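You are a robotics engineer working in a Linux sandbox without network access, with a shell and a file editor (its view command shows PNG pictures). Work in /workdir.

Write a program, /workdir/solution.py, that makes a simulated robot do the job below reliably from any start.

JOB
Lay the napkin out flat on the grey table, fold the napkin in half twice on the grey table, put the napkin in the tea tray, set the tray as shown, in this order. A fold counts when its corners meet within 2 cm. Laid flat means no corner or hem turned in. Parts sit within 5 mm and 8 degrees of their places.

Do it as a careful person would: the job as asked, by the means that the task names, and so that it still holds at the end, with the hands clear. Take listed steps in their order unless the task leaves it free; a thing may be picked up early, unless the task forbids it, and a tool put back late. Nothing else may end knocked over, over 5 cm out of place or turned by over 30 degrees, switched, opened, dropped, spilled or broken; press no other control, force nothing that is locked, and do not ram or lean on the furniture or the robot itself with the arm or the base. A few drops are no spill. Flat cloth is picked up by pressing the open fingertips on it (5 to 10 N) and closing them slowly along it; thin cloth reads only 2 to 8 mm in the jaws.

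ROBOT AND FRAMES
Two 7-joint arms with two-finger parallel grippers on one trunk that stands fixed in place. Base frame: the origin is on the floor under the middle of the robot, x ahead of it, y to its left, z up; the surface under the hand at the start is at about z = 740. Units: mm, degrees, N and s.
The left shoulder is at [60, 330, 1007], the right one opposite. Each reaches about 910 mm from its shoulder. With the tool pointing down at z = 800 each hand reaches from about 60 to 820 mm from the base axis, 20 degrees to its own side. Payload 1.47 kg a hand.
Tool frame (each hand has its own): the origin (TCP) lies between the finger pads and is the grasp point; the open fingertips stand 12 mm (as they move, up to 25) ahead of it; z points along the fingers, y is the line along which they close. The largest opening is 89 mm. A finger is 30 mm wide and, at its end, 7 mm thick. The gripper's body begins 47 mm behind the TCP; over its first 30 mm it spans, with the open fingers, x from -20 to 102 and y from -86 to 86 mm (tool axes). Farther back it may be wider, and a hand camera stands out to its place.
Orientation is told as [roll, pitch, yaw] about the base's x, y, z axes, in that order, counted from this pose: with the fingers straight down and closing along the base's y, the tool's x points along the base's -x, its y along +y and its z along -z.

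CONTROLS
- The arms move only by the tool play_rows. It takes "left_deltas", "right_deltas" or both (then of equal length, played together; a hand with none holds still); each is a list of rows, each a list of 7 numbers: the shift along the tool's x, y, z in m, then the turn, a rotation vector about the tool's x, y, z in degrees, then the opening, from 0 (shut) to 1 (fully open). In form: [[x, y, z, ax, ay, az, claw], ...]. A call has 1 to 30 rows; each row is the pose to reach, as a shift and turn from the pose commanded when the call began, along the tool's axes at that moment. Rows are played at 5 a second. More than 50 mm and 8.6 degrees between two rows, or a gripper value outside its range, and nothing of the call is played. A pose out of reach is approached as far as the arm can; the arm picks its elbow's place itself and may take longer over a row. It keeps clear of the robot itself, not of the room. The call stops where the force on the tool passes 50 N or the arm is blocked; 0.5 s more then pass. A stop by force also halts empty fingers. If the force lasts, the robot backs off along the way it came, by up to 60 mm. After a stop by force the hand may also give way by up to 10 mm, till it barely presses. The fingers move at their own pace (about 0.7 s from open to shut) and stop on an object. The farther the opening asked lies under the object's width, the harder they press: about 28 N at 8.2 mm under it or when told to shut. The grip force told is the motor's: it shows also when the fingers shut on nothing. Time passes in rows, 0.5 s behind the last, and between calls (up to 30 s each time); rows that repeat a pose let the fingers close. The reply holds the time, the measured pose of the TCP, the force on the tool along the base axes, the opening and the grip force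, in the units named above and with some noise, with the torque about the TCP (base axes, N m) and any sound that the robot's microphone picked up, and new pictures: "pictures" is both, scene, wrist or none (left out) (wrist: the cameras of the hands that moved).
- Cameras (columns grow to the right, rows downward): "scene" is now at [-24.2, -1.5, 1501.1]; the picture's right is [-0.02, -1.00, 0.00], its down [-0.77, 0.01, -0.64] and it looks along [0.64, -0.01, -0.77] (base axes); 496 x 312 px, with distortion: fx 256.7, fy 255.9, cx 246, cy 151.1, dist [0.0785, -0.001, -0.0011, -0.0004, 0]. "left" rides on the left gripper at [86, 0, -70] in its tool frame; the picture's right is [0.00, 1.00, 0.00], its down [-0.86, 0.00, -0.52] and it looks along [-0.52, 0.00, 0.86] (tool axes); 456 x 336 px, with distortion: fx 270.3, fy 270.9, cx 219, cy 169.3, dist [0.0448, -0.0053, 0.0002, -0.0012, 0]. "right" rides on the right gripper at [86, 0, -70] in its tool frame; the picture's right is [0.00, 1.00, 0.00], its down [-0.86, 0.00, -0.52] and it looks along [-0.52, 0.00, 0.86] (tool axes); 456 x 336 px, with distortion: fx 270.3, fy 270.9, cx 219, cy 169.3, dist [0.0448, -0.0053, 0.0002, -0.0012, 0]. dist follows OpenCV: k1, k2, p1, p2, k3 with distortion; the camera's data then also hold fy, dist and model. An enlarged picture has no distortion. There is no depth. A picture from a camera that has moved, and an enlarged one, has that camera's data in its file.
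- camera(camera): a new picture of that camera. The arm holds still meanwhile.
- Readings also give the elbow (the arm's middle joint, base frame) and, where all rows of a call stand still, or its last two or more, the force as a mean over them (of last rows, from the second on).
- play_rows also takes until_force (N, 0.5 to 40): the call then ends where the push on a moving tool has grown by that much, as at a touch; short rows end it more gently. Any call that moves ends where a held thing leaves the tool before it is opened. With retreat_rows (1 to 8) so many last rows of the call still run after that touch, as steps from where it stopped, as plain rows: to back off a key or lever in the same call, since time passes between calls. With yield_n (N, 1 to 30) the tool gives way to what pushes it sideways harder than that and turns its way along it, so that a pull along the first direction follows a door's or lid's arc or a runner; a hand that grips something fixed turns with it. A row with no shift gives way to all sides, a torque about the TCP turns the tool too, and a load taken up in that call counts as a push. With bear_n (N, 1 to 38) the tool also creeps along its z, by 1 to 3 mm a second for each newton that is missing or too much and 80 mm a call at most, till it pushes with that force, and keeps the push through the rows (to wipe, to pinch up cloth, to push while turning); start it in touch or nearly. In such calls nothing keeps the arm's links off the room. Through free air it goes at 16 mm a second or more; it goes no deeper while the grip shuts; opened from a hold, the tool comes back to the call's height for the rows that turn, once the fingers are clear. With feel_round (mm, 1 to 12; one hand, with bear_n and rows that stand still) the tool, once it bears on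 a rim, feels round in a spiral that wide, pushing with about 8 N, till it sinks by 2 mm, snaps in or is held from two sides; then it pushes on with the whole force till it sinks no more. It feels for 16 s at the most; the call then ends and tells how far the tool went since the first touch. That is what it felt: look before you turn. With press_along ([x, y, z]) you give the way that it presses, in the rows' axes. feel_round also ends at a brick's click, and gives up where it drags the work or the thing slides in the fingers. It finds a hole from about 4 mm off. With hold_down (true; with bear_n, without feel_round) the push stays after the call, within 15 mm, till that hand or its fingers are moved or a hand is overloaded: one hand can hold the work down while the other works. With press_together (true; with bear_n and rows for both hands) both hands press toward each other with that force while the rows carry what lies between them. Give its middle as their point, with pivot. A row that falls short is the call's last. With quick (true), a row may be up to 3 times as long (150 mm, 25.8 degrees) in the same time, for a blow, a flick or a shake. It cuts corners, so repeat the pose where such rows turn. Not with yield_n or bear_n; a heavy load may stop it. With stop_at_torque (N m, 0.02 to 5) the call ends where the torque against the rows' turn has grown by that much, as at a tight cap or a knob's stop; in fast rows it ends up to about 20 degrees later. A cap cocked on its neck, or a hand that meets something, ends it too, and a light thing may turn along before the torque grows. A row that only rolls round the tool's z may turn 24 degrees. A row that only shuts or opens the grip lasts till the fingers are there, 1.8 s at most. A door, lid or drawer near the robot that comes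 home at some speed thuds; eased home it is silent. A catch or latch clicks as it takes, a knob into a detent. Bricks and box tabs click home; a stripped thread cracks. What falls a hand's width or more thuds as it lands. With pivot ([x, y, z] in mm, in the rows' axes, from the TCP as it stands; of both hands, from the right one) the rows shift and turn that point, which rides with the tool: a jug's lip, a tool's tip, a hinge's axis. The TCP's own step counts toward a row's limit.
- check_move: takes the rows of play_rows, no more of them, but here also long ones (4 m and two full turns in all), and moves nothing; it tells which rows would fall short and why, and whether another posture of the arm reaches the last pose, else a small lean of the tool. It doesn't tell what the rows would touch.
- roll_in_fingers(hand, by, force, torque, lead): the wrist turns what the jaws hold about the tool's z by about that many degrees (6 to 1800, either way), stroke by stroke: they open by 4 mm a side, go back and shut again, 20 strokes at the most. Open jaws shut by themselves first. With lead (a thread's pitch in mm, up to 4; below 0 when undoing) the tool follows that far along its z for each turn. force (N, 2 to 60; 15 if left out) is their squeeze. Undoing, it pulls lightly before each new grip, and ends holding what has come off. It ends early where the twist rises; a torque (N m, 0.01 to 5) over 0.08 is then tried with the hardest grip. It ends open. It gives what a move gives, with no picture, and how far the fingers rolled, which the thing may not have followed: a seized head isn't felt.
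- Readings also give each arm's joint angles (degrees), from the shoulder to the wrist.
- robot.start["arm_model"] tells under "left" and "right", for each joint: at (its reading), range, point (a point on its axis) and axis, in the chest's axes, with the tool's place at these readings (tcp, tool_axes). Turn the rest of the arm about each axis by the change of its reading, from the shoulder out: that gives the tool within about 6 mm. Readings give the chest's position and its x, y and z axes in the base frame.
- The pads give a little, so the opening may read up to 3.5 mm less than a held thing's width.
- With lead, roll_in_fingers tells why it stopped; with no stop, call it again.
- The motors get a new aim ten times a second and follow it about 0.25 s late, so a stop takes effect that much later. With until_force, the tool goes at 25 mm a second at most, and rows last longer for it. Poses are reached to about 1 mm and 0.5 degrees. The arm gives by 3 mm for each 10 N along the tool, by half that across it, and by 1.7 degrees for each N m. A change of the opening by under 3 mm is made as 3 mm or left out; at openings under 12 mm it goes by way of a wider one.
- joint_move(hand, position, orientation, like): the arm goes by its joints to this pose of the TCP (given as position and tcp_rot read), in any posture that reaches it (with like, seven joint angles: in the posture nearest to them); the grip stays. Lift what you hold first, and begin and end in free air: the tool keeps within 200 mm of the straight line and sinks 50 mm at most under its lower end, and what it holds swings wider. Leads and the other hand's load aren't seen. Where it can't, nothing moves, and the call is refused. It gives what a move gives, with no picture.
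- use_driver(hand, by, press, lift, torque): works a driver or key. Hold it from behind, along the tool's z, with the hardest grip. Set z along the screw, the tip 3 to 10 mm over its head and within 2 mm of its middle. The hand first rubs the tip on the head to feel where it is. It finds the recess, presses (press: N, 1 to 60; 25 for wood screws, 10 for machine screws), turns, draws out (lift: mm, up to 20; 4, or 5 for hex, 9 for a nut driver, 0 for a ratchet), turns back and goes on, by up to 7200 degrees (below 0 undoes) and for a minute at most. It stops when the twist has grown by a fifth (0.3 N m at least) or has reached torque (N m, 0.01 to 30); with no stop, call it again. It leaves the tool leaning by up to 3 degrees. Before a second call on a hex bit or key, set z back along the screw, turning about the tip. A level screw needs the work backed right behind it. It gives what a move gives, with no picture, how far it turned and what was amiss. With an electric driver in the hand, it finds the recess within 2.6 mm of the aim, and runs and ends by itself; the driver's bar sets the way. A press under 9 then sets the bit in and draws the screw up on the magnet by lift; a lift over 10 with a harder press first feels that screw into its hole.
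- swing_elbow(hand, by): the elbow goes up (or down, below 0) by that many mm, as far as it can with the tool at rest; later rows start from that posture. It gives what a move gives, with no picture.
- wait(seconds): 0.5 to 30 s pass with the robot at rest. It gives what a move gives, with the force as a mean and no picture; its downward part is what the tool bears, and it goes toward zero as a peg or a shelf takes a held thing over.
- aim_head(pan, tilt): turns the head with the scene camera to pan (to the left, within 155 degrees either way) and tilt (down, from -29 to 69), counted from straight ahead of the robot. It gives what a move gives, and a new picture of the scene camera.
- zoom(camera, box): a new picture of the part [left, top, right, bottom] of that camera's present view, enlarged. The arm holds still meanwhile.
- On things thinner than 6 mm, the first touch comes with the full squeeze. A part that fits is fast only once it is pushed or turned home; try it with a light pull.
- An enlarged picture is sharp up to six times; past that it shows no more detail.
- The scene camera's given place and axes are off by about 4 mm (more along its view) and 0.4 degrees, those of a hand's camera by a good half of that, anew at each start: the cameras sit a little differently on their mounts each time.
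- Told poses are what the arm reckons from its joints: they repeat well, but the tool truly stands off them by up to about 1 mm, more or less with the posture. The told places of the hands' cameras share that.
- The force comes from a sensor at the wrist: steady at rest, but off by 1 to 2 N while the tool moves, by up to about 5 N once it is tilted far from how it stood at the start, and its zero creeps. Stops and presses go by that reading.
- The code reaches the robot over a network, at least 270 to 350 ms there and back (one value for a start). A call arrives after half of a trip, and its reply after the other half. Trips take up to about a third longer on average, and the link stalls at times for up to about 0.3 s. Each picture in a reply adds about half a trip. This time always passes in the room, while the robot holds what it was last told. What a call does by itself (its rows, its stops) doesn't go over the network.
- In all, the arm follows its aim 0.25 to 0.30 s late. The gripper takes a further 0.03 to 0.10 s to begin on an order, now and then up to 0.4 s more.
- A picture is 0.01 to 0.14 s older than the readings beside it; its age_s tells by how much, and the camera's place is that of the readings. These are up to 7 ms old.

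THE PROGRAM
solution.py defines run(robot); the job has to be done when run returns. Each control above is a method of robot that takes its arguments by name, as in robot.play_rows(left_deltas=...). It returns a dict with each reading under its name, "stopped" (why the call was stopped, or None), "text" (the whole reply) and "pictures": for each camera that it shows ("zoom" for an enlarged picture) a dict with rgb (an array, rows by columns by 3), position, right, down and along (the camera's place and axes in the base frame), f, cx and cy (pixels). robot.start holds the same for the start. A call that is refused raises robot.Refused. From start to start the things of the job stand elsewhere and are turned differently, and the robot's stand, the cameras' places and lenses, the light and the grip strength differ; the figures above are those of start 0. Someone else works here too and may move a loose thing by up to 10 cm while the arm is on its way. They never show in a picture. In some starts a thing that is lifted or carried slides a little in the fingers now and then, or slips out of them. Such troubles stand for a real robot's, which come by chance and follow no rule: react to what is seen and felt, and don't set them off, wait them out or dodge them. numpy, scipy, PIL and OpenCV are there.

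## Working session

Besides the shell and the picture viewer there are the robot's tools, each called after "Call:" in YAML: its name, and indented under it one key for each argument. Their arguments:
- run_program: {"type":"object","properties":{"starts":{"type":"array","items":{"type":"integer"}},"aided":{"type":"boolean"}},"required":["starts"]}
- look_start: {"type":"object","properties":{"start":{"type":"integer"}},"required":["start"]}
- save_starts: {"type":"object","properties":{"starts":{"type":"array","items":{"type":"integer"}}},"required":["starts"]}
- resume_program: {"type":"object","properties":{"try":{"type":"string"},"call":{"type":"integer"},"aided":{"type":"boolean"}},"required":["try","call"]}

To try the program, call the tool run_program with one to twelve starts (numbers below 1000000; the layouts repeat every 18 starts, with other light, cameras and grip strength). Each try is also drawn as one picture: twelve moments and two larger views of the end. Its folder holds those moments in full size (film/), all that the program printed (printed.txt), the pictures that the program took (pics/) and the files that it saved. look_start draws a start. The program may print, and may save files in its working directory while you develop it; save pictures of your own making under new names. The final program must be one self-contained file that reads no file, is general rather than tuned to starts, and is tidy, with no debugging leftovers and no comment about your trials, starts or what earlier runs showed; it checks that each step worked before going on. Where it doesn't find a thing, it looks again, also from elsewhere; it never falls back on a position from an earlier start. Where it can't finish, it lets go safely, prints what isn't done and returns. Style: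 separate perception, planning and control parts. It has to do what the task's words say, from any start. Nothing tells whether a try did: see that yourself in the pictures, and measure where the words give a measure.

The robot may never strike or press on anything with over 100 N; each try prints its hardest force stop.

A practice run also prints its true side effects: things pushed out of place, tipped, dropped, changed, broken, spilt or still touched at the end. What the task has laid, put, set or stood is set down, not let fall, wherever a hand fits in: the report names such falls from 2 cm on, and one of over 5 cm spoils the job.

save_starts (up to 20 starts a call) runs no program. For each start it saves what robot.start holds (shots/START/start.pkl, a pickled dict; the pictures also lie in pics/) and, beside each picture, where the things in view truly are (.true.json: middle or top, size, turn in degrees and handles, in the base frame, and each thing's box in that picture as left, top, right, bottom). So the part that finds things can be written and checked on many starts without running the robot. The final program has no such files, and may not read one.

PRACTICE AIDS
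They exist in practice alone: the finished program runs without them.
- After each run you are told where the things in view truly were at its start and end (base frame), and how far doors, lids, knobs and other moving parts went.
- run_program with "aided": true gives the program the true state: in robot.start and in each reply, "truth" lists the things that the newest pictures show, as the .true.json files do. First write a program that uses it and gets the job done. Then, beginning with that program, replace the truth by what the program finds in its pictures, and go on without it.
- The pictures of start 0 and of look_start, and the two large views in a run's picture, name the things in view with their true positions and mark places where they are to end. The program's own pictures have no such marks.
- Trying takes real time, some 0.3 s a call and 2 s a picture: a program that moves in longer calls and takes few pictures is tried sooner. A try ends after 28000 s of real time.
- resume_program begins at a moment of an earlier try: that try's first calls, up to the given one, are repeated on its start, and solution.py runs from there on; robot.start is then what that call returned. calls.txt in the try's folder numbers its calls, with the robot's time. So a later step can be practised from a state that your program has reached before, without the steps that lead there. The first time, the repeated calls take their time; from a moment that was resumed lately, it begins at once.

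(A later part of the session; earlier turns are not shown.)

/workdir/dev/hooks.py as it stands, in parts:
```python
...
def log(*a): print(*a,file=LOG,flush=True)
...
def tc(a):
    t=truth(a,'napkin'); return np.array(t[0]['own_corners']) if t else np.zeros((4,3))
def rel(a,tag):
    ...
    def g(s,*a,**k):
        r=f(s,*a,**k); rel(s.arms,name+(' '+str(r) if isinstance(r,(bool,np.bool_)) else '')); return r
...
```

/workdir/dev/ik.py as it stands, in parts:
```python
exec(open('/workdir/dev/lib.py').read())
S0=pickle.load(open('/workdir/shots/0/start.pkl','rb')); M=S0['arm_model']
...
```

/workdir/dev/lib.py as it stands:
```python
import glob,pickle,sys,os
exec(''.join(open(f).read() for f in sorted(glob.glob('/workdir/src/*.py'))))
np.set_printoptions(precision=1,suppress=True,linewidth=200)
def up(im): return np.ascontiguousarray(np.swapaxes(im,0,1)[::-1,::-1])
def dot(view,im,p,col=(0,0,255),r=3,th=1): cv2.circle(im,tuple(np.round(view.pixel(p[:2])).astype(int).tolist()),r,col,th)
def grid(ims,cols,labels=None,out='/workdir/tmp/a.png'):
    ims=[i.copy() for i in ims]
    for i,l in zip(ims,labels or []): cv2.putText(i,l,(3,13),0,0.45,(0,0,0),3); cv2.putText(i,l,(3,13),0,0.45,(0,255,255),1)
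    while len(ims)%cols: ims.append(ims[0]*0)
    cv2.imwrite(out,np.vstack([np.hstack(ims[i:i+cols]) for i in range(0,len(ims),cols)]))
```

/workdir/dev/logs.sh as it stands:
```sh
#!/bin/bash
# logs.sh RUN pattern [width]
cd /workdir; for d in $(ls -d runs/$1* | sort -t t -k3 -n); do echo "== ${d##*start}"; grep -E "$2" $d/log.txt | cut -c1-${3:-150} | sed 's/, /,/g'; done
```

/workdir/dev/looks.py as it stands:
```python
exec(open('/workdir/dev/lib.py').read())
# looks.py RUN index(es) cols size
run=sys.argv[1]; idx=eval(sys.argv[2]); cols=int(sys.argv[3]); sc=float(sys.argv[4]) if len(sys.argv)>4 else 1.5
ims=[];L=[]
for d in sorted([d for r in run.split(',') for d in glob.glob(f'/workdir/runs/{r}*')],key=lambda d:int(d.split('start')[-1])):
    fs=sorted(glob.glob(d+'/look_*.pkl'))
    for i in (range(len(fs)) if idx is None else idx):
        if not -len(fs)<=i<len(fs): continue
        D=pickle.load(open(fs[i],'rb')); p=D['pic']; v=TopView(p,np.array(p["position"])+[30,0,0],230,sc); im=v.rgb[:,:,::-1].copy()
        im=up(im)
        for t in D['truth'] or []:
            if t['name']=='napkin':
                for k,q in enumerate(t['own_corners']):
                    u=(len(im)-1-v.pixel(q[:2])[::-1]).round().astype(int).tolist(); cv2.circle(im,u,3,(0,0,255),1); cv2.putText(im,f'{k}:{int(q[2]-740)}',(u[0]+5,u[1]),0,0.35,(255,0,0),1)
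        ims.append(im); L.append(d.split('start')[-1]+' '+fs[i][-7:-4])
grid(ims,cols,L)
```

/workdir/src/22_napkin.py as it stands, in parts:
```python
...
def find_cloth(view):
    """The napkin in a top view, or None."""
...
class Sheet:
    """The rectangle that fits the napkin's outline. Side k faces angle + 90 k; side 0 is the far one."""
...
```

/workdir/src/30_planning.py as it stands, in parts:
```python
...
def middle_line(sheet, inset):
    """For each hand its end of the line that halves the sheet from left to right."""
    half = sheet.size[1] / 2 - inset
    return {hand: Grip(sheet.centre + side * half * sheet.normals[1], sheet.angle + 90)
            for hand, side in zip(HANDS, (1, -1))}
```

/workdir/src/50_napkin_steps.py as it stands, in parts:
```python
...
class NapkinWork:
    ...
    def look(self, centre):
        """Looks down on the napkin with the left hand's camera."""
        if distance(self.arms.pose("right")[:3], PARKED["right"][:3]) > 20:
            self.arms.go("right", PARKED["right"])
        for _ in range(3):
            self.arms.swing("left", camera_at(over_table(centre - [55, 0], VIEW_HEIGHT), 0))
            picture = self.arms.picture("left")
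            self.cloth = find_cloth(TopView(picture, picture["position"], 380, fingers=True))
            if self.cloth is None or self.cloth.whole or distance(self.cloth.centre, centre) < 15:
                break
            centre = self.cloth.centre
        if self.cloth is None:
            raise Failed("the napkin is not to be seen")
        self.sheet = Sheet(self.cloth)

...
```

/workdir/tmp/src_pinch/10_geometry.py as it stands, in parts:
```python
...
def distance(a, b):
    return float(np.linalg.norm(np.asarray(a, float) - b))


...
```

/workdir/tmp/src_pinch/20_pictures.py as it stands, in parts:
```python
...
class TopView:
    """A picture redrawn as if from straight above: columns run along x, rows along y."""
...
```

Call:
run_program:
  starts: [0,1,2,3,4,5,6,8,10,12,14,17]
  aided: true

```text
start 0: the program ran to its end; ended at 171 s after 66 calls; force stops 0; side effects: none; picture: runs/034_start0/film.png
truly, at the start (base frame, mm): napkin middle [649.0, 396.0, 759.0], its own corners [[604.0, 395.0, 742.0], [635.0, 484.0, 752.0], [712.0, 349.0, 785.0], [630.0, 299.0, 741.0]], 28% lying open; grey table top [750.0, -35.0, 740.0], turned 90.0 degrees; tea tray top [669.0, -277.0, 745.0], turned -94.0 degrees; tea tray middle [672.0, -228.0, 749.0], turned -94.0 degrees; red saucer middle [492.0, -37.0, 756.0], turned -118.0 degrees; green tea beaker middle [492.0, -218.0, 774.0], turned -90.0 degrees; red saucer middle [492.0, -146.0, 756.0], turned -90.0 degrees; green tea beaker middle [492.0, -286.0, 774.0], turned -90.0 degrees; copper tea caddy middle [492.0, -354.0, 779.0], turned -90.0 degrees; cup board middle [492.0, -210.0, 744.0], turned -90.0 degrees
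truly, at the end (base frame, mm): napkin middle [511.0, 360.0, 743.0], its own corners [[566.0, 288.0, 750.0], [579.0, 288.0, 743.0], [586.0, 294.0, 741.0], [584.0, 293.0, 741.0]], 26% lying open; grey table top [750.0, -35.0, 740.0], turned 90.0 degrees; tea tray top [669.0, -277.0, 745.0], turned -94.0 degrees; tea tray middle [672.0, -228.0, 749.0], turned -94.0 degrees; red saucer middle [492.0, -37.0, 756.0], turned -118.0 degrees; green tea beaker middle [492.0, -218.0, 774.0], turned -90.0 degrees; red saucer middle [492.0, -146.0, 756.0], turned -90.0 degrees; green tea beaker middle [492.0, -286.0, 774.0], turned -90.0 degrees; copper tea caddy middle [492.0, -354.0, 779.0], turned -90.0 degrees; cup board middle [492.0, -210.0, 744.0], turned -90.0 degrees
truly, parts that move: green mailer left front ear turns from 90 (shut) to 0 (open) degrees: -0 at the start, -0 to -0 on the way, -0 at the end

start 1: the program ran to its end; ended at 168 s after 64 calls; force stops 0; side effects: none; picture: runs/034_start1/film.png
truly, at the start (base frame, mm): napkin middle [562.0, 254.0, 758.0], its own corners [[488.0, 256.0, 741.0], [553.0, 337.0, 747.0], [694.0, 296.0, 741.0], [535.0, 155.0, 741.0]], 33% lying open; grey table top [700.0, -185.0, 740.0], turned 90.0 degrees; tea tray top [642.0, -423.0, 745.0], turned -92.0 degrees; tea tray middle [644.0, -373.0, 749.0], turned -92.0 degrees; red saucer middle [444.0, -207.0, 756.0], turned -89.0 degrees; green tea beaker middle [446.0, -354.0, 774.0], turned -89.0 degrees; red saucer middle [445.0, -282.0, 756.0], turned -89.0 degrees; green tea beaker middle [447.0, -422.0, 774.0], turned -89.0 degrees; copper tea caddy middle [456.0, -545.0, 774.0], turned 178.0 degrees; cup board middle [446.0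, -346.0, 744.0], turned -89.0 degrees
truly, at the end (base frame, mm): napkin middle [451.0, 206.0, 745.0], its own corners [[489.0, 132.0, 756.0], [524.0, 142.0, 742.0], [513.0, 128.0, 741.0], [542.0, 152.0, 741.0]], 28% lying open; grey table top [700.0, -185.0, 740.0], turned 90.0 degrees; tea tray top [642.0, -423.0, 745.0], turned -92.0 degrees; tea tray middle [644.0, -373.0, 749.0], turned -92.0 degrees; red saucer middle [444.0, -207.0, 756.0], turned -89.0 degrees; green tea beaker middle [446.0, -354.0, 774.0], turned -89.0 degrees; red saucer middle [445.0, -282.0, 756.0], turned -89.0 degrees; green tea beaker middle [447.0, -422.0, 774.0], turned -89.0 degrees; copper tea caddy middle [456.0, -545.0, 774.0], turned 178.0 degrees; cup board middle [446.0, -346.0, 744.0], turned -89.0 degrees

start 2: the program ran to its end; ended at 199 s after 80 calls; force stops 0; side effects: none; picture: runs/034_start2/film.png
truly, at the start (base frame, mm): napkin middle [491.0, 306.0, 759.0], its own corners [[437.0, 329.0, 741.0], [508.0, 400.0, 746.0], [609.0, 294.0, 745.0], [447.0, 232.0, 743.0]], 34% lying open; grey table top [650.0, -185.0, 740.0], turned 90.0 degrees; tea tray top [599.0, -429.0, 745.0], turned -93.0 degrees; tea tray middle [602.0, -379.0, 749.0], turned -93.0 degrees; red saucer middle [407.0, -182.0, 755.0], turned -28.0 degrees; green tea beaker middle [392.0, -368.0, 774.0], turned -90.0 degrees; red saucer middle [392.0, -296.0, 756.0], turned -90.0 degrees; green tea beaker middle [401.0, -592.0, 765.0], turned -126.0 degrees; copper tea caddy middle [392.0, -504.0, 779.0], turned -90.0 degrees; cup board middle [392.0, -360.0, 744.0], turned -90.0 degrees
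truly, at the end (base frame, mm): napkin middle [406.0, 296.0, 740.0], its own corners [[475.0, 424.0, 717.0], [474.0, 432.0, 721.0], [471.0, 150.0, 747.0], [478.0, 154.0, 753.0]], 49% lying open; grey table top [650.0, -185.0, 740.0], turned 90.0 degrees; tea tray top [599.0, -429.0, 745.0], turned -93.0 degrees; tea tray middle [602.0, -379.0, 749.0], turned -93.0 degrees; red saucer middle [407.0, -182.0, 755.0], turned -28.0 degrees; green tea beaker middle [392.0, -368.0, 774.0], turned -90.0 degrees; red saucer middle [392.0, -296.0, 756.0], turned -90.0 degrees; green tea beaker middle [401.0, -592.0, 765.0], turned -126.0 degrees; copper tea caddy middle [392.0, -504.0, 779.0], turned -90.0 degrees; cup board middle [392.0, -360.0, 744.0], turned -90.0 degrees

start 3: the program ran to its end; ended at 200 s after 76 calls; force stops 0; side effects: none; picture: runs/034_start3/film.png
truly, at the start (base frame, mm): napkin middle [423.0, 373.0, 759.0], its own corners [[384.0, 388.0, 741.0], [456.0, 447.0, 746.0], [547.0, 358.0, 755.0], [359.0, 281.0, 741.0]], 33% lying open; grey table top [600.0, -85.0, 740.0], turned 90.0 degrees; tea tray top [528.0, -315.0, 745.0], turned -90.0 degrees; tea tray middle [528.0, -265.0, 749.0], turned -90.0 degrees; red saucer middle [530.0, -32.0, 747.0], turned -64.0 degrees; green tea beaker middle [342.0, -268.0, 774.0], turned -90.0 degrees; red saucer middle [342.0, -196.0, 756.0], turned -90.0 degrees; green tea beaker middle [360.0, -370.0, 774.0], turned 72.0 degrees; copper tea caddy middle [386.0, -475.0, 770.0], turned 126.0 degrees; cup board middle [342.0, -260.0, 744.0], turned -90.0 degrees; tea tray leaflet middle [793.0, 39.0, 873.0], turned -94.0 degrees
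truly, at the end (base frame, mm): napkin middle [364.0, 305.0, 743.0], its own corners [[437.0, 241.0, 757.0], [433.0, 225.0, 741.0], [433.0, 248.0, 741.0], [433.0, 245.0, 740.0]], 28% lying open; grey table top [600.0, -85.0, 740.0], turned 90.0 degrees; tea tray top [528.0, -315.0, 745.0], turned -90.0 degrees; tea tray middle [528.0, -265.0, 749.0], turned -90.0 degrees; red saucer middle [530.0, -32.0, 747.0], turned -64.0 degrees; green tea beaker middle [342.0, -268.0, 774.0], turned -90.0 degrees; red saucer middle [342.0, -196.0, 756.0], turned -90.0 degrees; green tea beaker middle [360.0, -370.0, 774.0], turned 72.0 degrees; copper tea caddy middle [386.0, -475.0, 770.0], turned 126.0 degrees; cup board middle [342.0, -260.0, 744.0], turned -90.0 degrees

start 4: the program ran to its end; ended at 181 s after 66 calls; force stops 0; side effects: none; picture: runs/034_start4/film.png
truly, at the start (base frame, mm): napkin middle [588.0, 355.0, 759.0], its own corners [[508.0, 356.0, 741.0], [582.0, 435.0, 751.0], [721.0, 398.0, 741.0], [540.0, 274.0, 742.0]], 32% lying open; grey table top [700.0, -85.0, 740.0], turned 90.0 degrees; tea tray top [625.0, -358.0, 745.0], turned -88.0 degrees; tea tray middle [624.0, -308.0, 749.0], turned -88.0 degrees; red saucer middle [458.0, -86.0, 756.0], turned -73.0 degrees; green tea beaker middle [442.0, -268.0, 774.0], turned -90.0 degrees; red saucer middle [442.0, -196.0, 756.0], turned -90.0 degrees; green tea beaker middle [442.0, -336.0, 774.0], turned -90.0 degrees; copper tea caddy middle [442.0, -404.0, 779.0], turned -90.0 degrees; cup board middle [442.0, -260.0, 744.0], turned -90.0 degrees
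truly, at the end (base frame, mm): napkin middle [464.0, 308.0, 743.0], its own corners [[532.0, 241.0, 747.0], [531.0, 240.0, 743.0], [533.0, 239.0, 742.0], [537.0, 238.0, 741.0]], 25% lying open; grey table top [700.0, -85.0, 740.0], turned 90.0 degrees; tea tray top [625.0, -358.0, 745.0], turned -88.0 degrees; tea tray middle [624.0, -308.0, 749.0], turned -88.0 degrees; red saucer middle [458.0, -86.0, 756.0], turned -73.0 degrees; green tea beaker middle [442.0, -268.0, 774.0], turned -90.0 degrees; red saucer middle [442.0, -196.0, 756.0], turned -90.0 degrees; green tea beaker middle [442.0, -336.0, 774.0], turned -90.0 degrees; copper tea caddy middle [442.0, -404.0, 779.0], turned -90.0 degrees; cup board middle [442.0, -260.0, 744.0], turned -90.0 degrees

start 5: the program ran to its end; ended at 292 s after 125 calls; force stops 0; side effects: none; picture: runs/034_start5/film.png
truly, at the start (base frame, mm): napkin middle [630.0, 164.0, 759.0], its own corners [[588.0, 214.0, 750.0], [688.0, 228.0, 746.0], [744.0, 111.0, 741.0], [573.0, 102.0, 743.0]], 33% lying open; grey table top [750.0, -235.0, 740.0], turned 90.0 degrees; tea tray top [684.0, -475.0, 745.0], turned -91.0 degrees; tea tray middle [685.0, -425.0, 749.0], turned -91.0 degrees; red saucer middle [502.0, -143.0, 747.0], turned -31.0 degrees; green tea beaker middle [492.0, -418.0, 774.0], turned -90.0 degrees; red saucer middle [492.0, -346.0, 756.0], turned -90.0 degrees; green tea beaker middle [503.0, -503.0, 774.0], turned -147.0 degrees; copper tea caddy middle [510.0, -636.0, 770.0], turned 136.0 degrees; cup board middle [492.0, -410.0, 744.0], turned -90.0 degrees
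truly, at the end (base frame, mm): napkin middle [628.0, 108.0, 741.0], its own corners [[498.0, 270.0, 752.0], [786.0, 233.0, 741.0], [759.0, -58.0, 741.0], [503.0, 8.0, 742.0]], 96% lying open; grey table top [750.0, -235.0, 740.0], turned 90.0 degrees; tea tray top [684.0, -475.0, 745.0], turned -91.0 degrees; tea tray middle [685.0, -425.0, 749.0], turned -91.0 degrees; red saucer middle [502.0, -143.0, 747.0], turned -31.0 degrees; green tea beaker middle [492.0, -418.0, 774.0], turned -90.0 degrees; red saucer middle [492.0, -346.0, 756.0], turned -90.0 degrees; green tea beaker middle [503.0, -503.0, 774.0], turned -147.0 degrees; copper tea caddy middle [510.0, -636.0, 770.0], turned 136.0 degrees; cup board middle [492.0, -410.0, 744.0], turned -90.0 degrees
EXC

start 6: the program ran to its end; ended at 170 s after 66 calls; force stops 0; side effects: none; picture: runs/034_start6/film.png
truly, at the start (base frame, mm): napkin middle [536.0, 261.0, 757.0], its own corners [[479.0, 323.0, 750.0], [558.0, 343.0, 752.0], [664.0, 244.0, 741.0], [463.0, 182.0, 741.0]], 34% lying open; grey table top [650.0, -185.0, 740.0], turned 90.0 degrees; tea tray top [582.0, -463.0, 745.0], turned -85.0 degrees; tea tray middle [578.0, -413.0, 749.0], turned -85.0 degrees; red saucer middle [392.0, -220.0, 756.0], turned -90.0 degrees; green tea beaker middle [392.0, -368.0, 774.0], turned -90.0 degrees; red saucer middle [392.0, -296.0, 756.0], turned -90.0 degrees; green tea beaker middle [392.0, -436.0, 774.0], turned -90.0 degrees; copper tea caddy middle [395.0, -589.0, 770.0], turned 39.0 degrees; cup board middle [392.0, -360.0, 744.0], turned -90.0 degrees
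truly, at the end (base frame, mm): napkin middle [409.0, 204.0, 744.0], its own corners [[465.0, 137.0, 754.0], [479.0, 140.0, 742.0], [482.0, 130.0, 741.0], [483.0, 136.0, 741.0]], 27% lying open; grey table top [650.0, -185.0, 740.0], turned 90.0 degrees; tea tray top [582.0, -463.0, 745.0], turned -85.0 degrees; tea tray middle [578.0, -413.0, 749.0], turned -85.0 degrees; red saucer middle [392.0, -220.0, 756.0], turned -90.0 degrees; green tea beaker middle [392.0, -368.0, 774.0], turned -90.0 degrees; red saucer middle [392.0, -296.0, 756.0], turned -90.0 degrees; green tea beaker middle [392.0, -436.0, 774.0], turned -90.0 degrees; copper tea caddy middle [395.0, -589.0, 770.0], turned 39.0 degrees; cup board middle [392.0, -360.0, 744.0], turned -90.0 degrees

start 8: the program ran to its end; ended at 216 s after 82 calls; force stops 0; side effects: none; picture: runs/034_start8/film.png
truly, at the start (base frame, mm): napkin middle [606.0, 389.0, 758.0], its own corners [[557.0, 414.0, 741.0], [623.0, 482.0, 755.0], [736.0, 383.0, 741.0], [553.0, 331.0, 741.0]], 33% lying open; grey table top [800.0, -85.0, 740.0], turned 90.0 degrees; tea tray top [740.0, -330.0, 745.0], turned -95.0 degrees; tea tray middle [744.0, -280.0, 749.0], turned -95.0 degrees; red saucer middle [606.0, -27.0, 747.0], turned 66.0 degrees; green tea beaker middle [542.0, -281.0, 774.0], turned -89.0 degrees; red saucer middle [542.0, -209.0, 756.0], turned -89.0 degrees; green tea beaker middle [543.0, -349.0, 774.0], turned -89.0 degrees; copper tea caddy middle [557.0, -503.0, 762.0], turned -177.0 degrees; cup board middle [542.0, -273.0, 744.0], turned -89.0 degrees
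truly, at the end (base frame, mm): napkin middle [571.0, 315.0, 751.0], its own corners [[626.0, 338.0, 741.0], [591.0, 257.0, 761.0], [645.0, 266.0, 741.0], [612.0, 248.0, 741.0]], 19% lying open; grey table top [800.0, -85.0, 740.0], turned 90.0 degrees; tea tray top [740.0, -330.0, 745.0], turned -95.0 degrees; tea tray middle [744.0, -280.0, 749.0], turned -95.0 degrees; red saucer middle [606.0, -27.0, 747.0], turned 66.0 degrees; green tea beaker middle [542.0, -281.0, 774.0], turned -89.0 degrees; red saucer middle [542.0, -209.0, 756.0], turned -89.0 degrees; green tea beaker middle [543.0, -349.0, 774.0], turned -89.0 degrees; copper tea caddy middle [557.0, -503.0, 762.0], turned -177.0 degrees; cup board middle [542.0, -273.0, 744.0], turned -89.0 degrees
truly, parts that move: green mailer left front ear turns from 90 (shut) to 0 (open) degrees: -0 at the start, -0 to -0 on the way, -0 at the end

start 10: the program ran to its end; ended at 163 s after 64 calls; force stops 0; side effects: none; picture: runs/034_start10/film.png
truly, at the start (base frame, mm): napkin middle [531.0, 195.0, 758.0], its own corners [[509.0, 224.0, 741.0], [587.0, 261.0, 759.0], [638.0, 106.0, 741.0], [457.0, 156.0, 742.0]], 34% lying open; grey table top [650.0, -235.0, 740.0], turned 90.0 degrees; tea tray top [604.0, -490.0, 745.0], turned -90.0 degrees; tea tray middle [605.0, -440.0, 749.0], turned -90.0 degrees; red saucer middle [407.0, -214.0, 752.0], turned 100.0 degrees; green tea beaker middle [392.0, -418.0, 774.0], turned -90.0 degrees; red saucer middle [392.0, -346.0, 756.0], turned -90.0 degrees; green tea beaker middle [415.0, -486.0, 774.0], turned -94.0 degrees; copper tea caddy middle [430.0, -632.0, 770.0], turned -152.0 degrees; cup board middle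 [392.0, -410.0, 744.0], turned -90.0 degrees; tea tray leaflet middle [849.0, -95.0, 873.0], turned -90.0 degrees
truly, at the end (base frame, mm): napkin middle [414.0, 156.0, 743.0], its own corners [[479.0, 87.0, 748.0], [482.0, 85.0, 742.0], [488.0, 95.0, 741.0], [457.0, 118.0, 741.0]], 26% lying open; grey table top [650.0, -235.0, 740.0], turned 90.0 degrees; tea tray top [604.0, -490.0, 745.0], turned -90.0 degrees; tea tray middle [605.0, -440.0, 749.0], turned -90.0 degrees; red saucer middle [407.0, -214.0, 752.0], turned 100.0 degrees; green tea beaker middle [392.0, -418.0, 774.0], turned -90.0 degrees; red saucer middle [392.0, -346.0, 756.0], turned -90.0 degrees; green tea beaker middle [415.0, -486.0, 774.0], turned -94.0 degrees; copper tea caddy middle [430.0, -632.0, 770.0], turned -152.0 degrees; cup board middle [392.0, -410.0, 744.0], turned -90.0 degrees

start 12: the program ran to its end; ended at 126 s after 45 calls; force stops 0; side effects: none; picture: runs/034_start12/film.png
truly, at the start (base frame, mm): napkin middle [532.0, 286.0, 757.0], its own corners [[462.0, 284.0, 740.0], [543.0, 385.0, 763.0], [670.0, 322.0, 741.0], [496.0, 222.0, 741.0]], 34% lying open; grey table top [700.0, -135.0, 740.0], turned 90.0 degrees; tea tray top [653.0, -389.0, 745.0], turned -87.0 degrees; tea tray middle [651.0, -339.0, 749.0], turned -87.0 degrees; red saucer middle [459.0, -116.0, 752.0], turned 26.0 degrees; green tea beaker middle [442.0, -318.0, 774.0], turned -90.0 degrees; red saucer middle [442.0, -246.0, 756.0], turned -90.0 degrees; green tea beaker middle [461.0, -404.0, 774.0], turned 64.0 degrees; copper tea caddy middle [470.0, -537.0, 762.0], turned -178.0 degrees; cup board middle [442.0, -310.0, 744.0], turned -90.0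 degrees
truly, at the end (base frame, mm): napkin middle [453.0, 254.0, 744.0], its own corners [[525.0, 187.0, 757.0], [508.0, 182.0, 743.0], [516.0, 187.0, 741.0], [508.0, 200.0, 740.0]], 25% lying open; grey table top [700.0, -135.0, 740.0], turned 90.0 degrees; tea tray top [653.0, -389.0, 745.0], turned -87.0 degrees; tea tray middle [651.0, -339.0, 749.0], turned -87.0 degrees; red saucer middle [459.0, -116.0, 752.0], turned 26.0 degrees; green tea beaker middle [442.0, -318.0, 774.0], turned -90.0 degrees; red saucer middle [442.0, -246.0, 756.0], turned -90.0 degrees; green tea beaker middle [461.0, -404.0, 774.0], turned 64.0 degrees; copper tea caddy middle [470.0, -537.0, 762.0], turned -178.0 degrees; cup board middle [442.0, -310.0, 744.0], turned -90.0 degrees

start 14: the program ran to its end; ended at 165 s after 68 calls; force stops 0; side effects: none; picture: runs/034_start14/film.png
truly, at the start (base frame, mm): napkin middle [464.0, 275.0, 757.0], its own corners [[435.0, 300.0, 741.0], [527.0, 342.0, 748.0], [579.0, 199.0, 741.0], [416.0, 203.0, 741.0]], 36% lying open; grey table top [650.0, -185.0, 740.0], turned 90.0 degrees; tea tray top [601.0, -446.0, 745.0], turned -92.0 degrees; tea tray middle [603.0, -396.0, 749.0], turned -92.0 degrees; red saucer middle [402.0, -94.0, 747.0], turned -62.0 degrees; green tea beaker middle [392.0, -368.0, 774.0], turned -90.0 degrees; red saucer middle [392.0, -296.0, 756.0], turned -90.0 degrees; green tea beaker middle [392.0, -436.0, 774.0], turned -90.0 degrees; copper tea caddy middle [393.0, -591.0, 770.0], turned 34.0 degrees; cup board middle [392.0, -360.0, 744.0], turned -90.0 degrees
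truly, at the end (base frame, mm): napkin middle [408.0, 205.0, 744.0], its own corners [[480.0, 134.0, 744.0], [478.0, 135.0, 742.0], [472.0, 136.0, 742.0], [484.0, 140.0, 742.0]], 27% lying open; grey table top [650.0, -185.0, 740.0], turned 90.0 degrees; tea tray top [601.0, -446.0, 745.0], turned -92.0 degrees; tea tray middle [603.0, -396.0, 749.0], turned -92.0 degrees; red saucer middle [402.0, -94.0, 747.0], turned -62.0 degrees; green tea beaker middle [392.0, -368.0, 774.0], turned -90.0 degrees; red saucer middle [392.0, -296.0, 756.0], turned -90.0 degrees; green tea beaker middle [392.0, -436.0, 774.0], turned -90.0 degrees; copper tea caddy middle [393.0, -591.0, 770.0], turned 34.0 degrees; cup board middle [392.0, -360.0, 744.0], turned -90.0 degrees

start 17: the program ran to its end; ended at 160 s after 64 calls; force stops 0; side effects: none; picture: runs/034_start17/film.png
truly, at the start (base frame, mm): napkin middle [499.0, 337.0, 754.0], its own corners [[441.0, 355.0, 741.0], [552.0, 410.0, 742.0], [627.0, 275.0, 741.0], [452.0, 267.0, 749.0]], 38% lying open; grey table top [600.0, -135.0, 740.0], turned 90.0 degrees; tea tray top [562.0, -386.0, 745.0], turned -89.0 degrees; tea tray middle [562.0, -336.0, 749.0], turned -89.0 degrees; red saucer middle [348.0, -123.0, 753.0], turned -103.0 degrees; green tea beaker middle [342.0, -318.0, 774.0], turned -90.0 degrees; red saucer middle [342.0, -246.0, 756.0], turned -90.0 degrees; green tea beaker middle [342.0, -386.0, 774.0], turned -90.0 degrees; copper tea caddy middle [367.0, -539.0, 762.0], turned 5.0 degrees; cup board middle [342.0, -310.0, 744.0], turned -90.0 degrees; tea tray leaflet middle [813.0, -79.0, 873.0], turned -86.0 degrees
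truly, at the end (base frame, mm): napkin middle [357.0, 257.0, 744.0], its own corners [[421.0, 184.0, 742.0], [427.0, 189.0, 741.0], [412.0, 184.0, 741.0], [443.0, 195.0, 744.0]], 27% lying open; grey table top [600.0, -135.0, 740.0], turned 90.0 degrees; tea tray top [562.0, -386.0, 745.0], turned -89.0 degrees; tea tray middle [562.0, -336.0, 749.0], turned -89.0 degrees; red saucer middle [348.0, -123.0, 753.0], turned -103.0 degrees; green tea beaker middle [342.0, -318.0, 774.0], turned -90.0 degrees; red saucer middle [342.0, -246.0, 756.0], turned -90.0 degrees; green tea beaker middle [342.0, -386.0, 774.0], turned -90.0 degrees; copper tea caddy middle [367.0, -539.0, 762.0], turned 5.0 degrees; cup board middle [342.0, -310.0, 744.0], turned -90.0 degrees
```

```bash
cd /workdir; cat > dev/opens.sh <<'EOF'
#!/bin/bash
cd /workdir; for d in $(ls -d runs/$1* | sort -t t -k3 -n); do echo -n "${d##*start}: "; grep -E "^(look|FLAT)" $d/log.txt | awk '{if($1=="FLAT")printf "| "; else printf "%s ", $(NF-4)}'; echo; done
EOF
chmod +x dev/opens.sh; dev/opens.sh 034; dev/logs.sh 034 "STOP|NOTE|Error|^Refused|^Failed|GAPS|^pinch F" 170; python3 dev/looks.py 034 '[-3,-2,-1]' 9 2.6
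```

```text
0: 0.28 0.55 0.88 0.9 0.86 0.83 0.97 | 0.51 0.5 0.26 
1: 0.33 0.66 0.74 0.79 0.87 0.96 0.98 | 0.52 0.53 0.28 
2: 0.34 0.63 0.98 0.99 0.93 0.93 0.97 | 0.52 0.5 0.51 0.49 0.49 
3: 0.33 0.6 0.9 0.93 0.92 0.84 0.96 | 0.5 0.5 0.51 0.51 0.28 
4: 0.32 0.57 0.97 0.98 0.96 0.91 0.98 | 0.51 0.51 0.25 
5: 0.33 0.51 0.68 0.89 0.89 0.93 0.95 0.95 0.97 0.98 0.9 0.93 0.94 0.96 0.97 0.99 0.91 0.94 0.95 0.96 
6: 0.34 0.54 0.79 0.98 0.97 0.95 0.98 | 0.52 0.51 0.27 
8: 0.33 0.7 0.73 0.77 0.81 0.96 0.97 | 0.96 0.31 0.33 0.34 0.34 0.19 
10: 0.34 0.55 0.86 0.85 0.85 0.87 0.96 | 0.5 0.5 0.26 
12: 0.34 0.7 0.98 | 0.98 0.47 0.48 0.25 
14: 0.36 0.59 0.64 0.9 0.96 0.92 0.96 | 0.52 0.51 0.27 
17: 0.38 0.56 0.88 0.87 0.84 0.83 0.96 | 0.52 0.52 0.27 
== 0
GAPS1 [12.4  2.2] [[-12,3,-1],[-2,-1,0]]
GAPS2 22.7 [[-20,-6,9],[-7,-6,2],[0,0,0],[-2,-1,0]]
== 1
GAPS1 [36.1 34.1] [[-30,20,0],[29,18,0]]
GAPS2 58.6 [[-24,4,15],[11,14,1],[0,0,0],[29,24,0]]
== 2
GAPS1 [ 1.4 11.4] [[1,0,-1],[8,4,7]]
GAPS2 [ 9. 10.] [[1,-8,-4],[7,4,6]]
== 3
NOTE 47 left hand out of reach,approached as far as the arm can: row 4 (row 4: joint 4 at its end (1 is at the shoulder); short by 6.0 mm and 0.0 degrees)
GAPS1 [2.2 1.4] [[0,-2,-1],[-1,-1,0]]
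GAPS2 23.0 [[4,-4,17],[0,-20,1],[0,3,1],[0,0,0]]
== 4
GAPS1 [2.4 5. ] [[-2,-1,-1],[5,0,0]]
GAPS2 8.4 [[-5,3,6],[-6,2,2],[-4,1,1],[0,0,0]]
== 5
== 6
GAPS1 [15.  6.] [[-12,9,-1],[0,6,0]]
GAPS2 22.5 [[-17,7,13],[-3,10,1],[0,0,0],[1,6,0]]
== 8
NOTE 52 right hand out of reach,approached as far as the arm can: row 11 (row 11: the arm is stretched; short by 11.0 mm and 2.0 degrees)
GAPS1 [21.9 44.3] [[-20,9,0],[-44,-5,-1]]
GAPS2 91.1 [[0,0,0],[-35,-81,20],[19,-72,0],[-14,-90,0]]
== 10
GAPS1 [ 3.7 39.6] [[-3,-2,-1],[-27,29,1]]
GAPS2 41.4 [[-9,-8,7],[-6,-10,1],[0,0,0],[-31,23,0]]
== 12
GAPS1 [ 6.7 29.4] [[4,-2,-5],[-21,16,-13]]
GAPS2 27.3 [[17,-13,17],[0,-18,3],[8,-13,1],[0,0,0]]
== 14
GAPS1 [ 4.1 13.7] [[0,4,-1],[13,3,3]]
GAPS2 12.6 [[2,-1,2],[0,0,0],[-6,1,0],[6,5,0]]
== 17
GAPS1 [ 9.4 32.3] [[-6,7,-2],[30,8,9]]
GAPS2 33.0 [[-6,-5,1],[0,0,0],[-15,-5,0],[16,6,3]]
```

View /workdir/tmp/a.png

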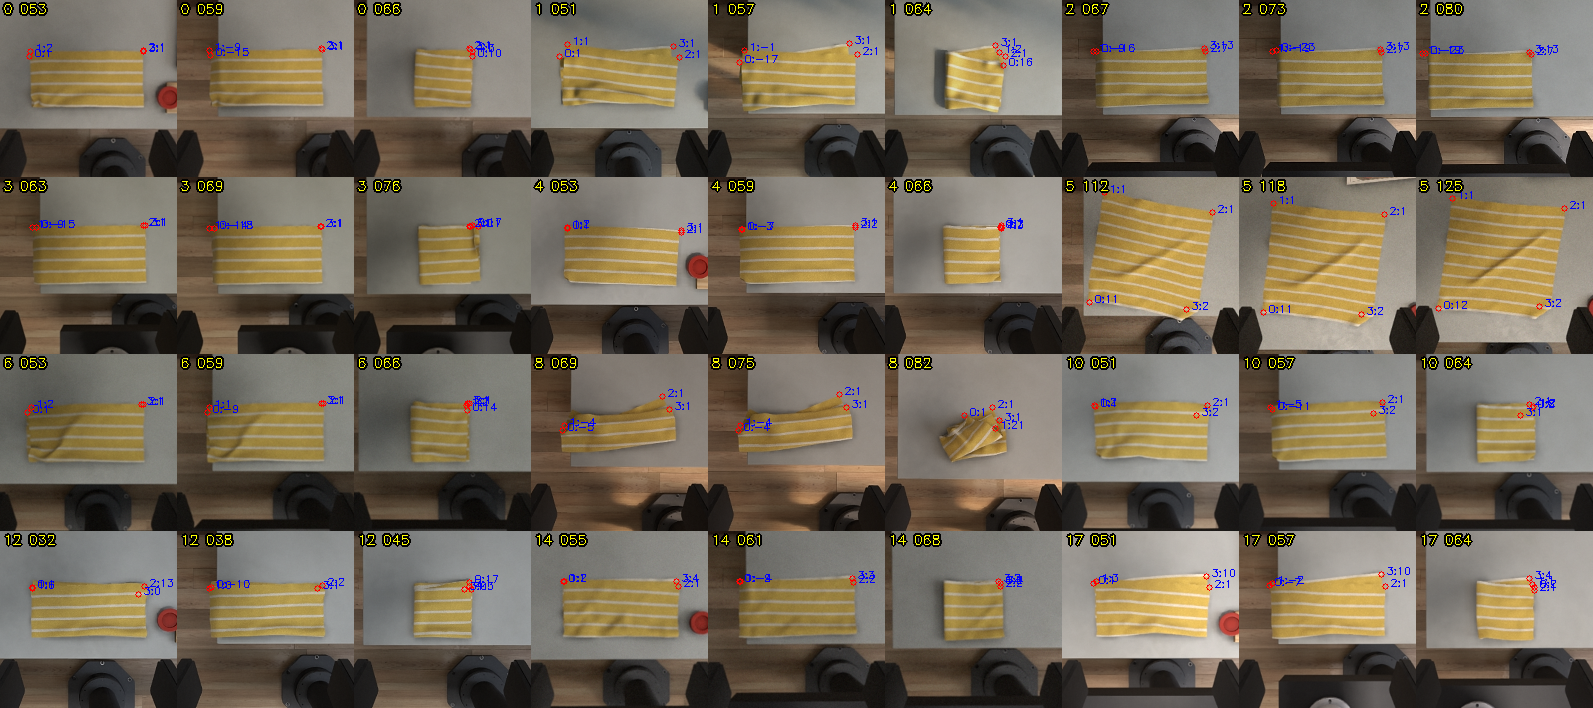

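```bash
cd /workdir; cat > tmp/t.py <<'EOF'
exec(open('/workdir/dev/lib.py').read())
import re,ast
for d in sorted(glob.glob('/workdir/runs/'+sys.argv[1]+'*'),key=lambda d:int(d.split('start')[-1])):
    L=open(d+'/log.txt').read().split('\n'); k=[i for i,l in enumerate(L) if l.startswith('pinch')]
    if not k: continue
    k=k[0]; n=int([l for l in L[:k] if l.startswith('look')][-1].split()[2])
    D=pickle.load(open(d+f'/look_{n:03d}.pkl','rb')); p=D['pic']; v=TopView(p,p['position'],380,fingers=True); S=Sheet(find_cloth(v))
    C=np.array([t for t in D['truth'] if t['name']=='napkin'][0]['own_corners']); g=middle_line(S,14)
    aim=[(g[h].place-C[i,:2].mean(0))@S.normals[0] for h,i in (('left',[0,1]),('right',[2,3]))]
    lat=[(g[h].place-C[i,:2].mean(0))@S.normals[1] for h,i in (('left',[0,1]),('right',[2,3]))]
    P=np.array(ast.literal_eval(re.search(r'\[\[.*\]\]',L[k]).group())); mv=(P[:,:2]-C[:,:2])@S.normals[0]
    print(d.split('start')[-1],'ang',round(S.angle),'aim',np.round(aim),'lat',np.round(lat),'len',np.round([distance(C[0],C[1]),distance(C[2],C[3])]),'z',C[:,2]-740,'mv',np.round(mv),L[k].split(' w ')[1],[l for l in L if l.startswith('GAPS1')][0][17:].replace(' ',''))
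EOF
python3 tmp/t.py 034
```

```text
0 ang -14 aim [-2. -1.] lat [-15.  19.] len [287. 293.] z [8. 1. 1. 1.] mv [ 34. -24. -29.  31.] 7.5 2.0 [[-12,3,-1],[-2,-1,0]]
1 ang -11 aim [0. 2.] lat [-13.  20.] len [291. 293.] z [ 2.  1.  1. 10.] mv [ 43.  -7. -42.  17.] 1.5 2.0 [[-30,20,0],[29,18,0]]
2 ang -13 aim [-0.  5.] lat [-16.  16.] len [290. 294.] z [5. 1. 1. 1.] mv [ 25. -23. -35.  30.] 2.0 11.6 [[1,0,-1],[8,4,7]]
3 ang -17 aim [0. 1.] lat [-9. 18.] len [288. 293.] z [13.  1.  1.  5.] mv [ 23. -25. -25.  28.] 2.1 2.1 [0,-2,-1],[-1,-1,0]]
4 ang -14 aim [1. 4.] lat [-11.  22.] len [284. 295.] z [2. 5. 1. 1.] mv [ 25. -17. -33.  39.] 1.9 1.9 [-2,-1,-1],[5,0,0]]
6 ang -11 aim [-3.  2.] lat [-8. 15.] len [286. 295.] z [14.  1.  1.  1.] mv [ 34. -29. -28.  31.] 1.9 1.9 [-12,9,-1],[0,6,0]]
8 ang -8 aim [-3. -0.] lat [-14.  13.] len [291. 287.] z [2. 1. 1. 9.] mv [ 36. -27. -26.  35.] 2.0 2.0 [[-20,9,0],[-44,-5,-1]]
10 ang -3 aim [ -0. -11.] lat [-11.   1.] len [285. 265.] z [8. 1. 1. 1.] mv [ 24. -23. -19.  30.] 1.9 1.9 [[-3,-2,-1],[-27,29,1]]
12 ang -1 aim [6. 2.] lat [-11.  11.] len [288. 290.] z [1. 1. 1. 1.] mv [ 14. -33. -32.  27.] 2.1 11.2 [[4,-2,-5],[-21,16,-13]]
14 ang -11 aim [6. 6.] lat [-14.  14.] len [289. 295.] z [1. 1. 1. 1.] mv [ 27. -18. -31.  30.] 2.0 11.2 [[0,4,-1],[13,3,3]]
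17 ang -13 aim [0. 4.] lat [-15.  16.] len [283. 295.] z [1. 2. 1. 1.] mv [ 25. -21. -39.  15.] 2.1 2.1 [[-6,7,-2],[30,8,9]]
```

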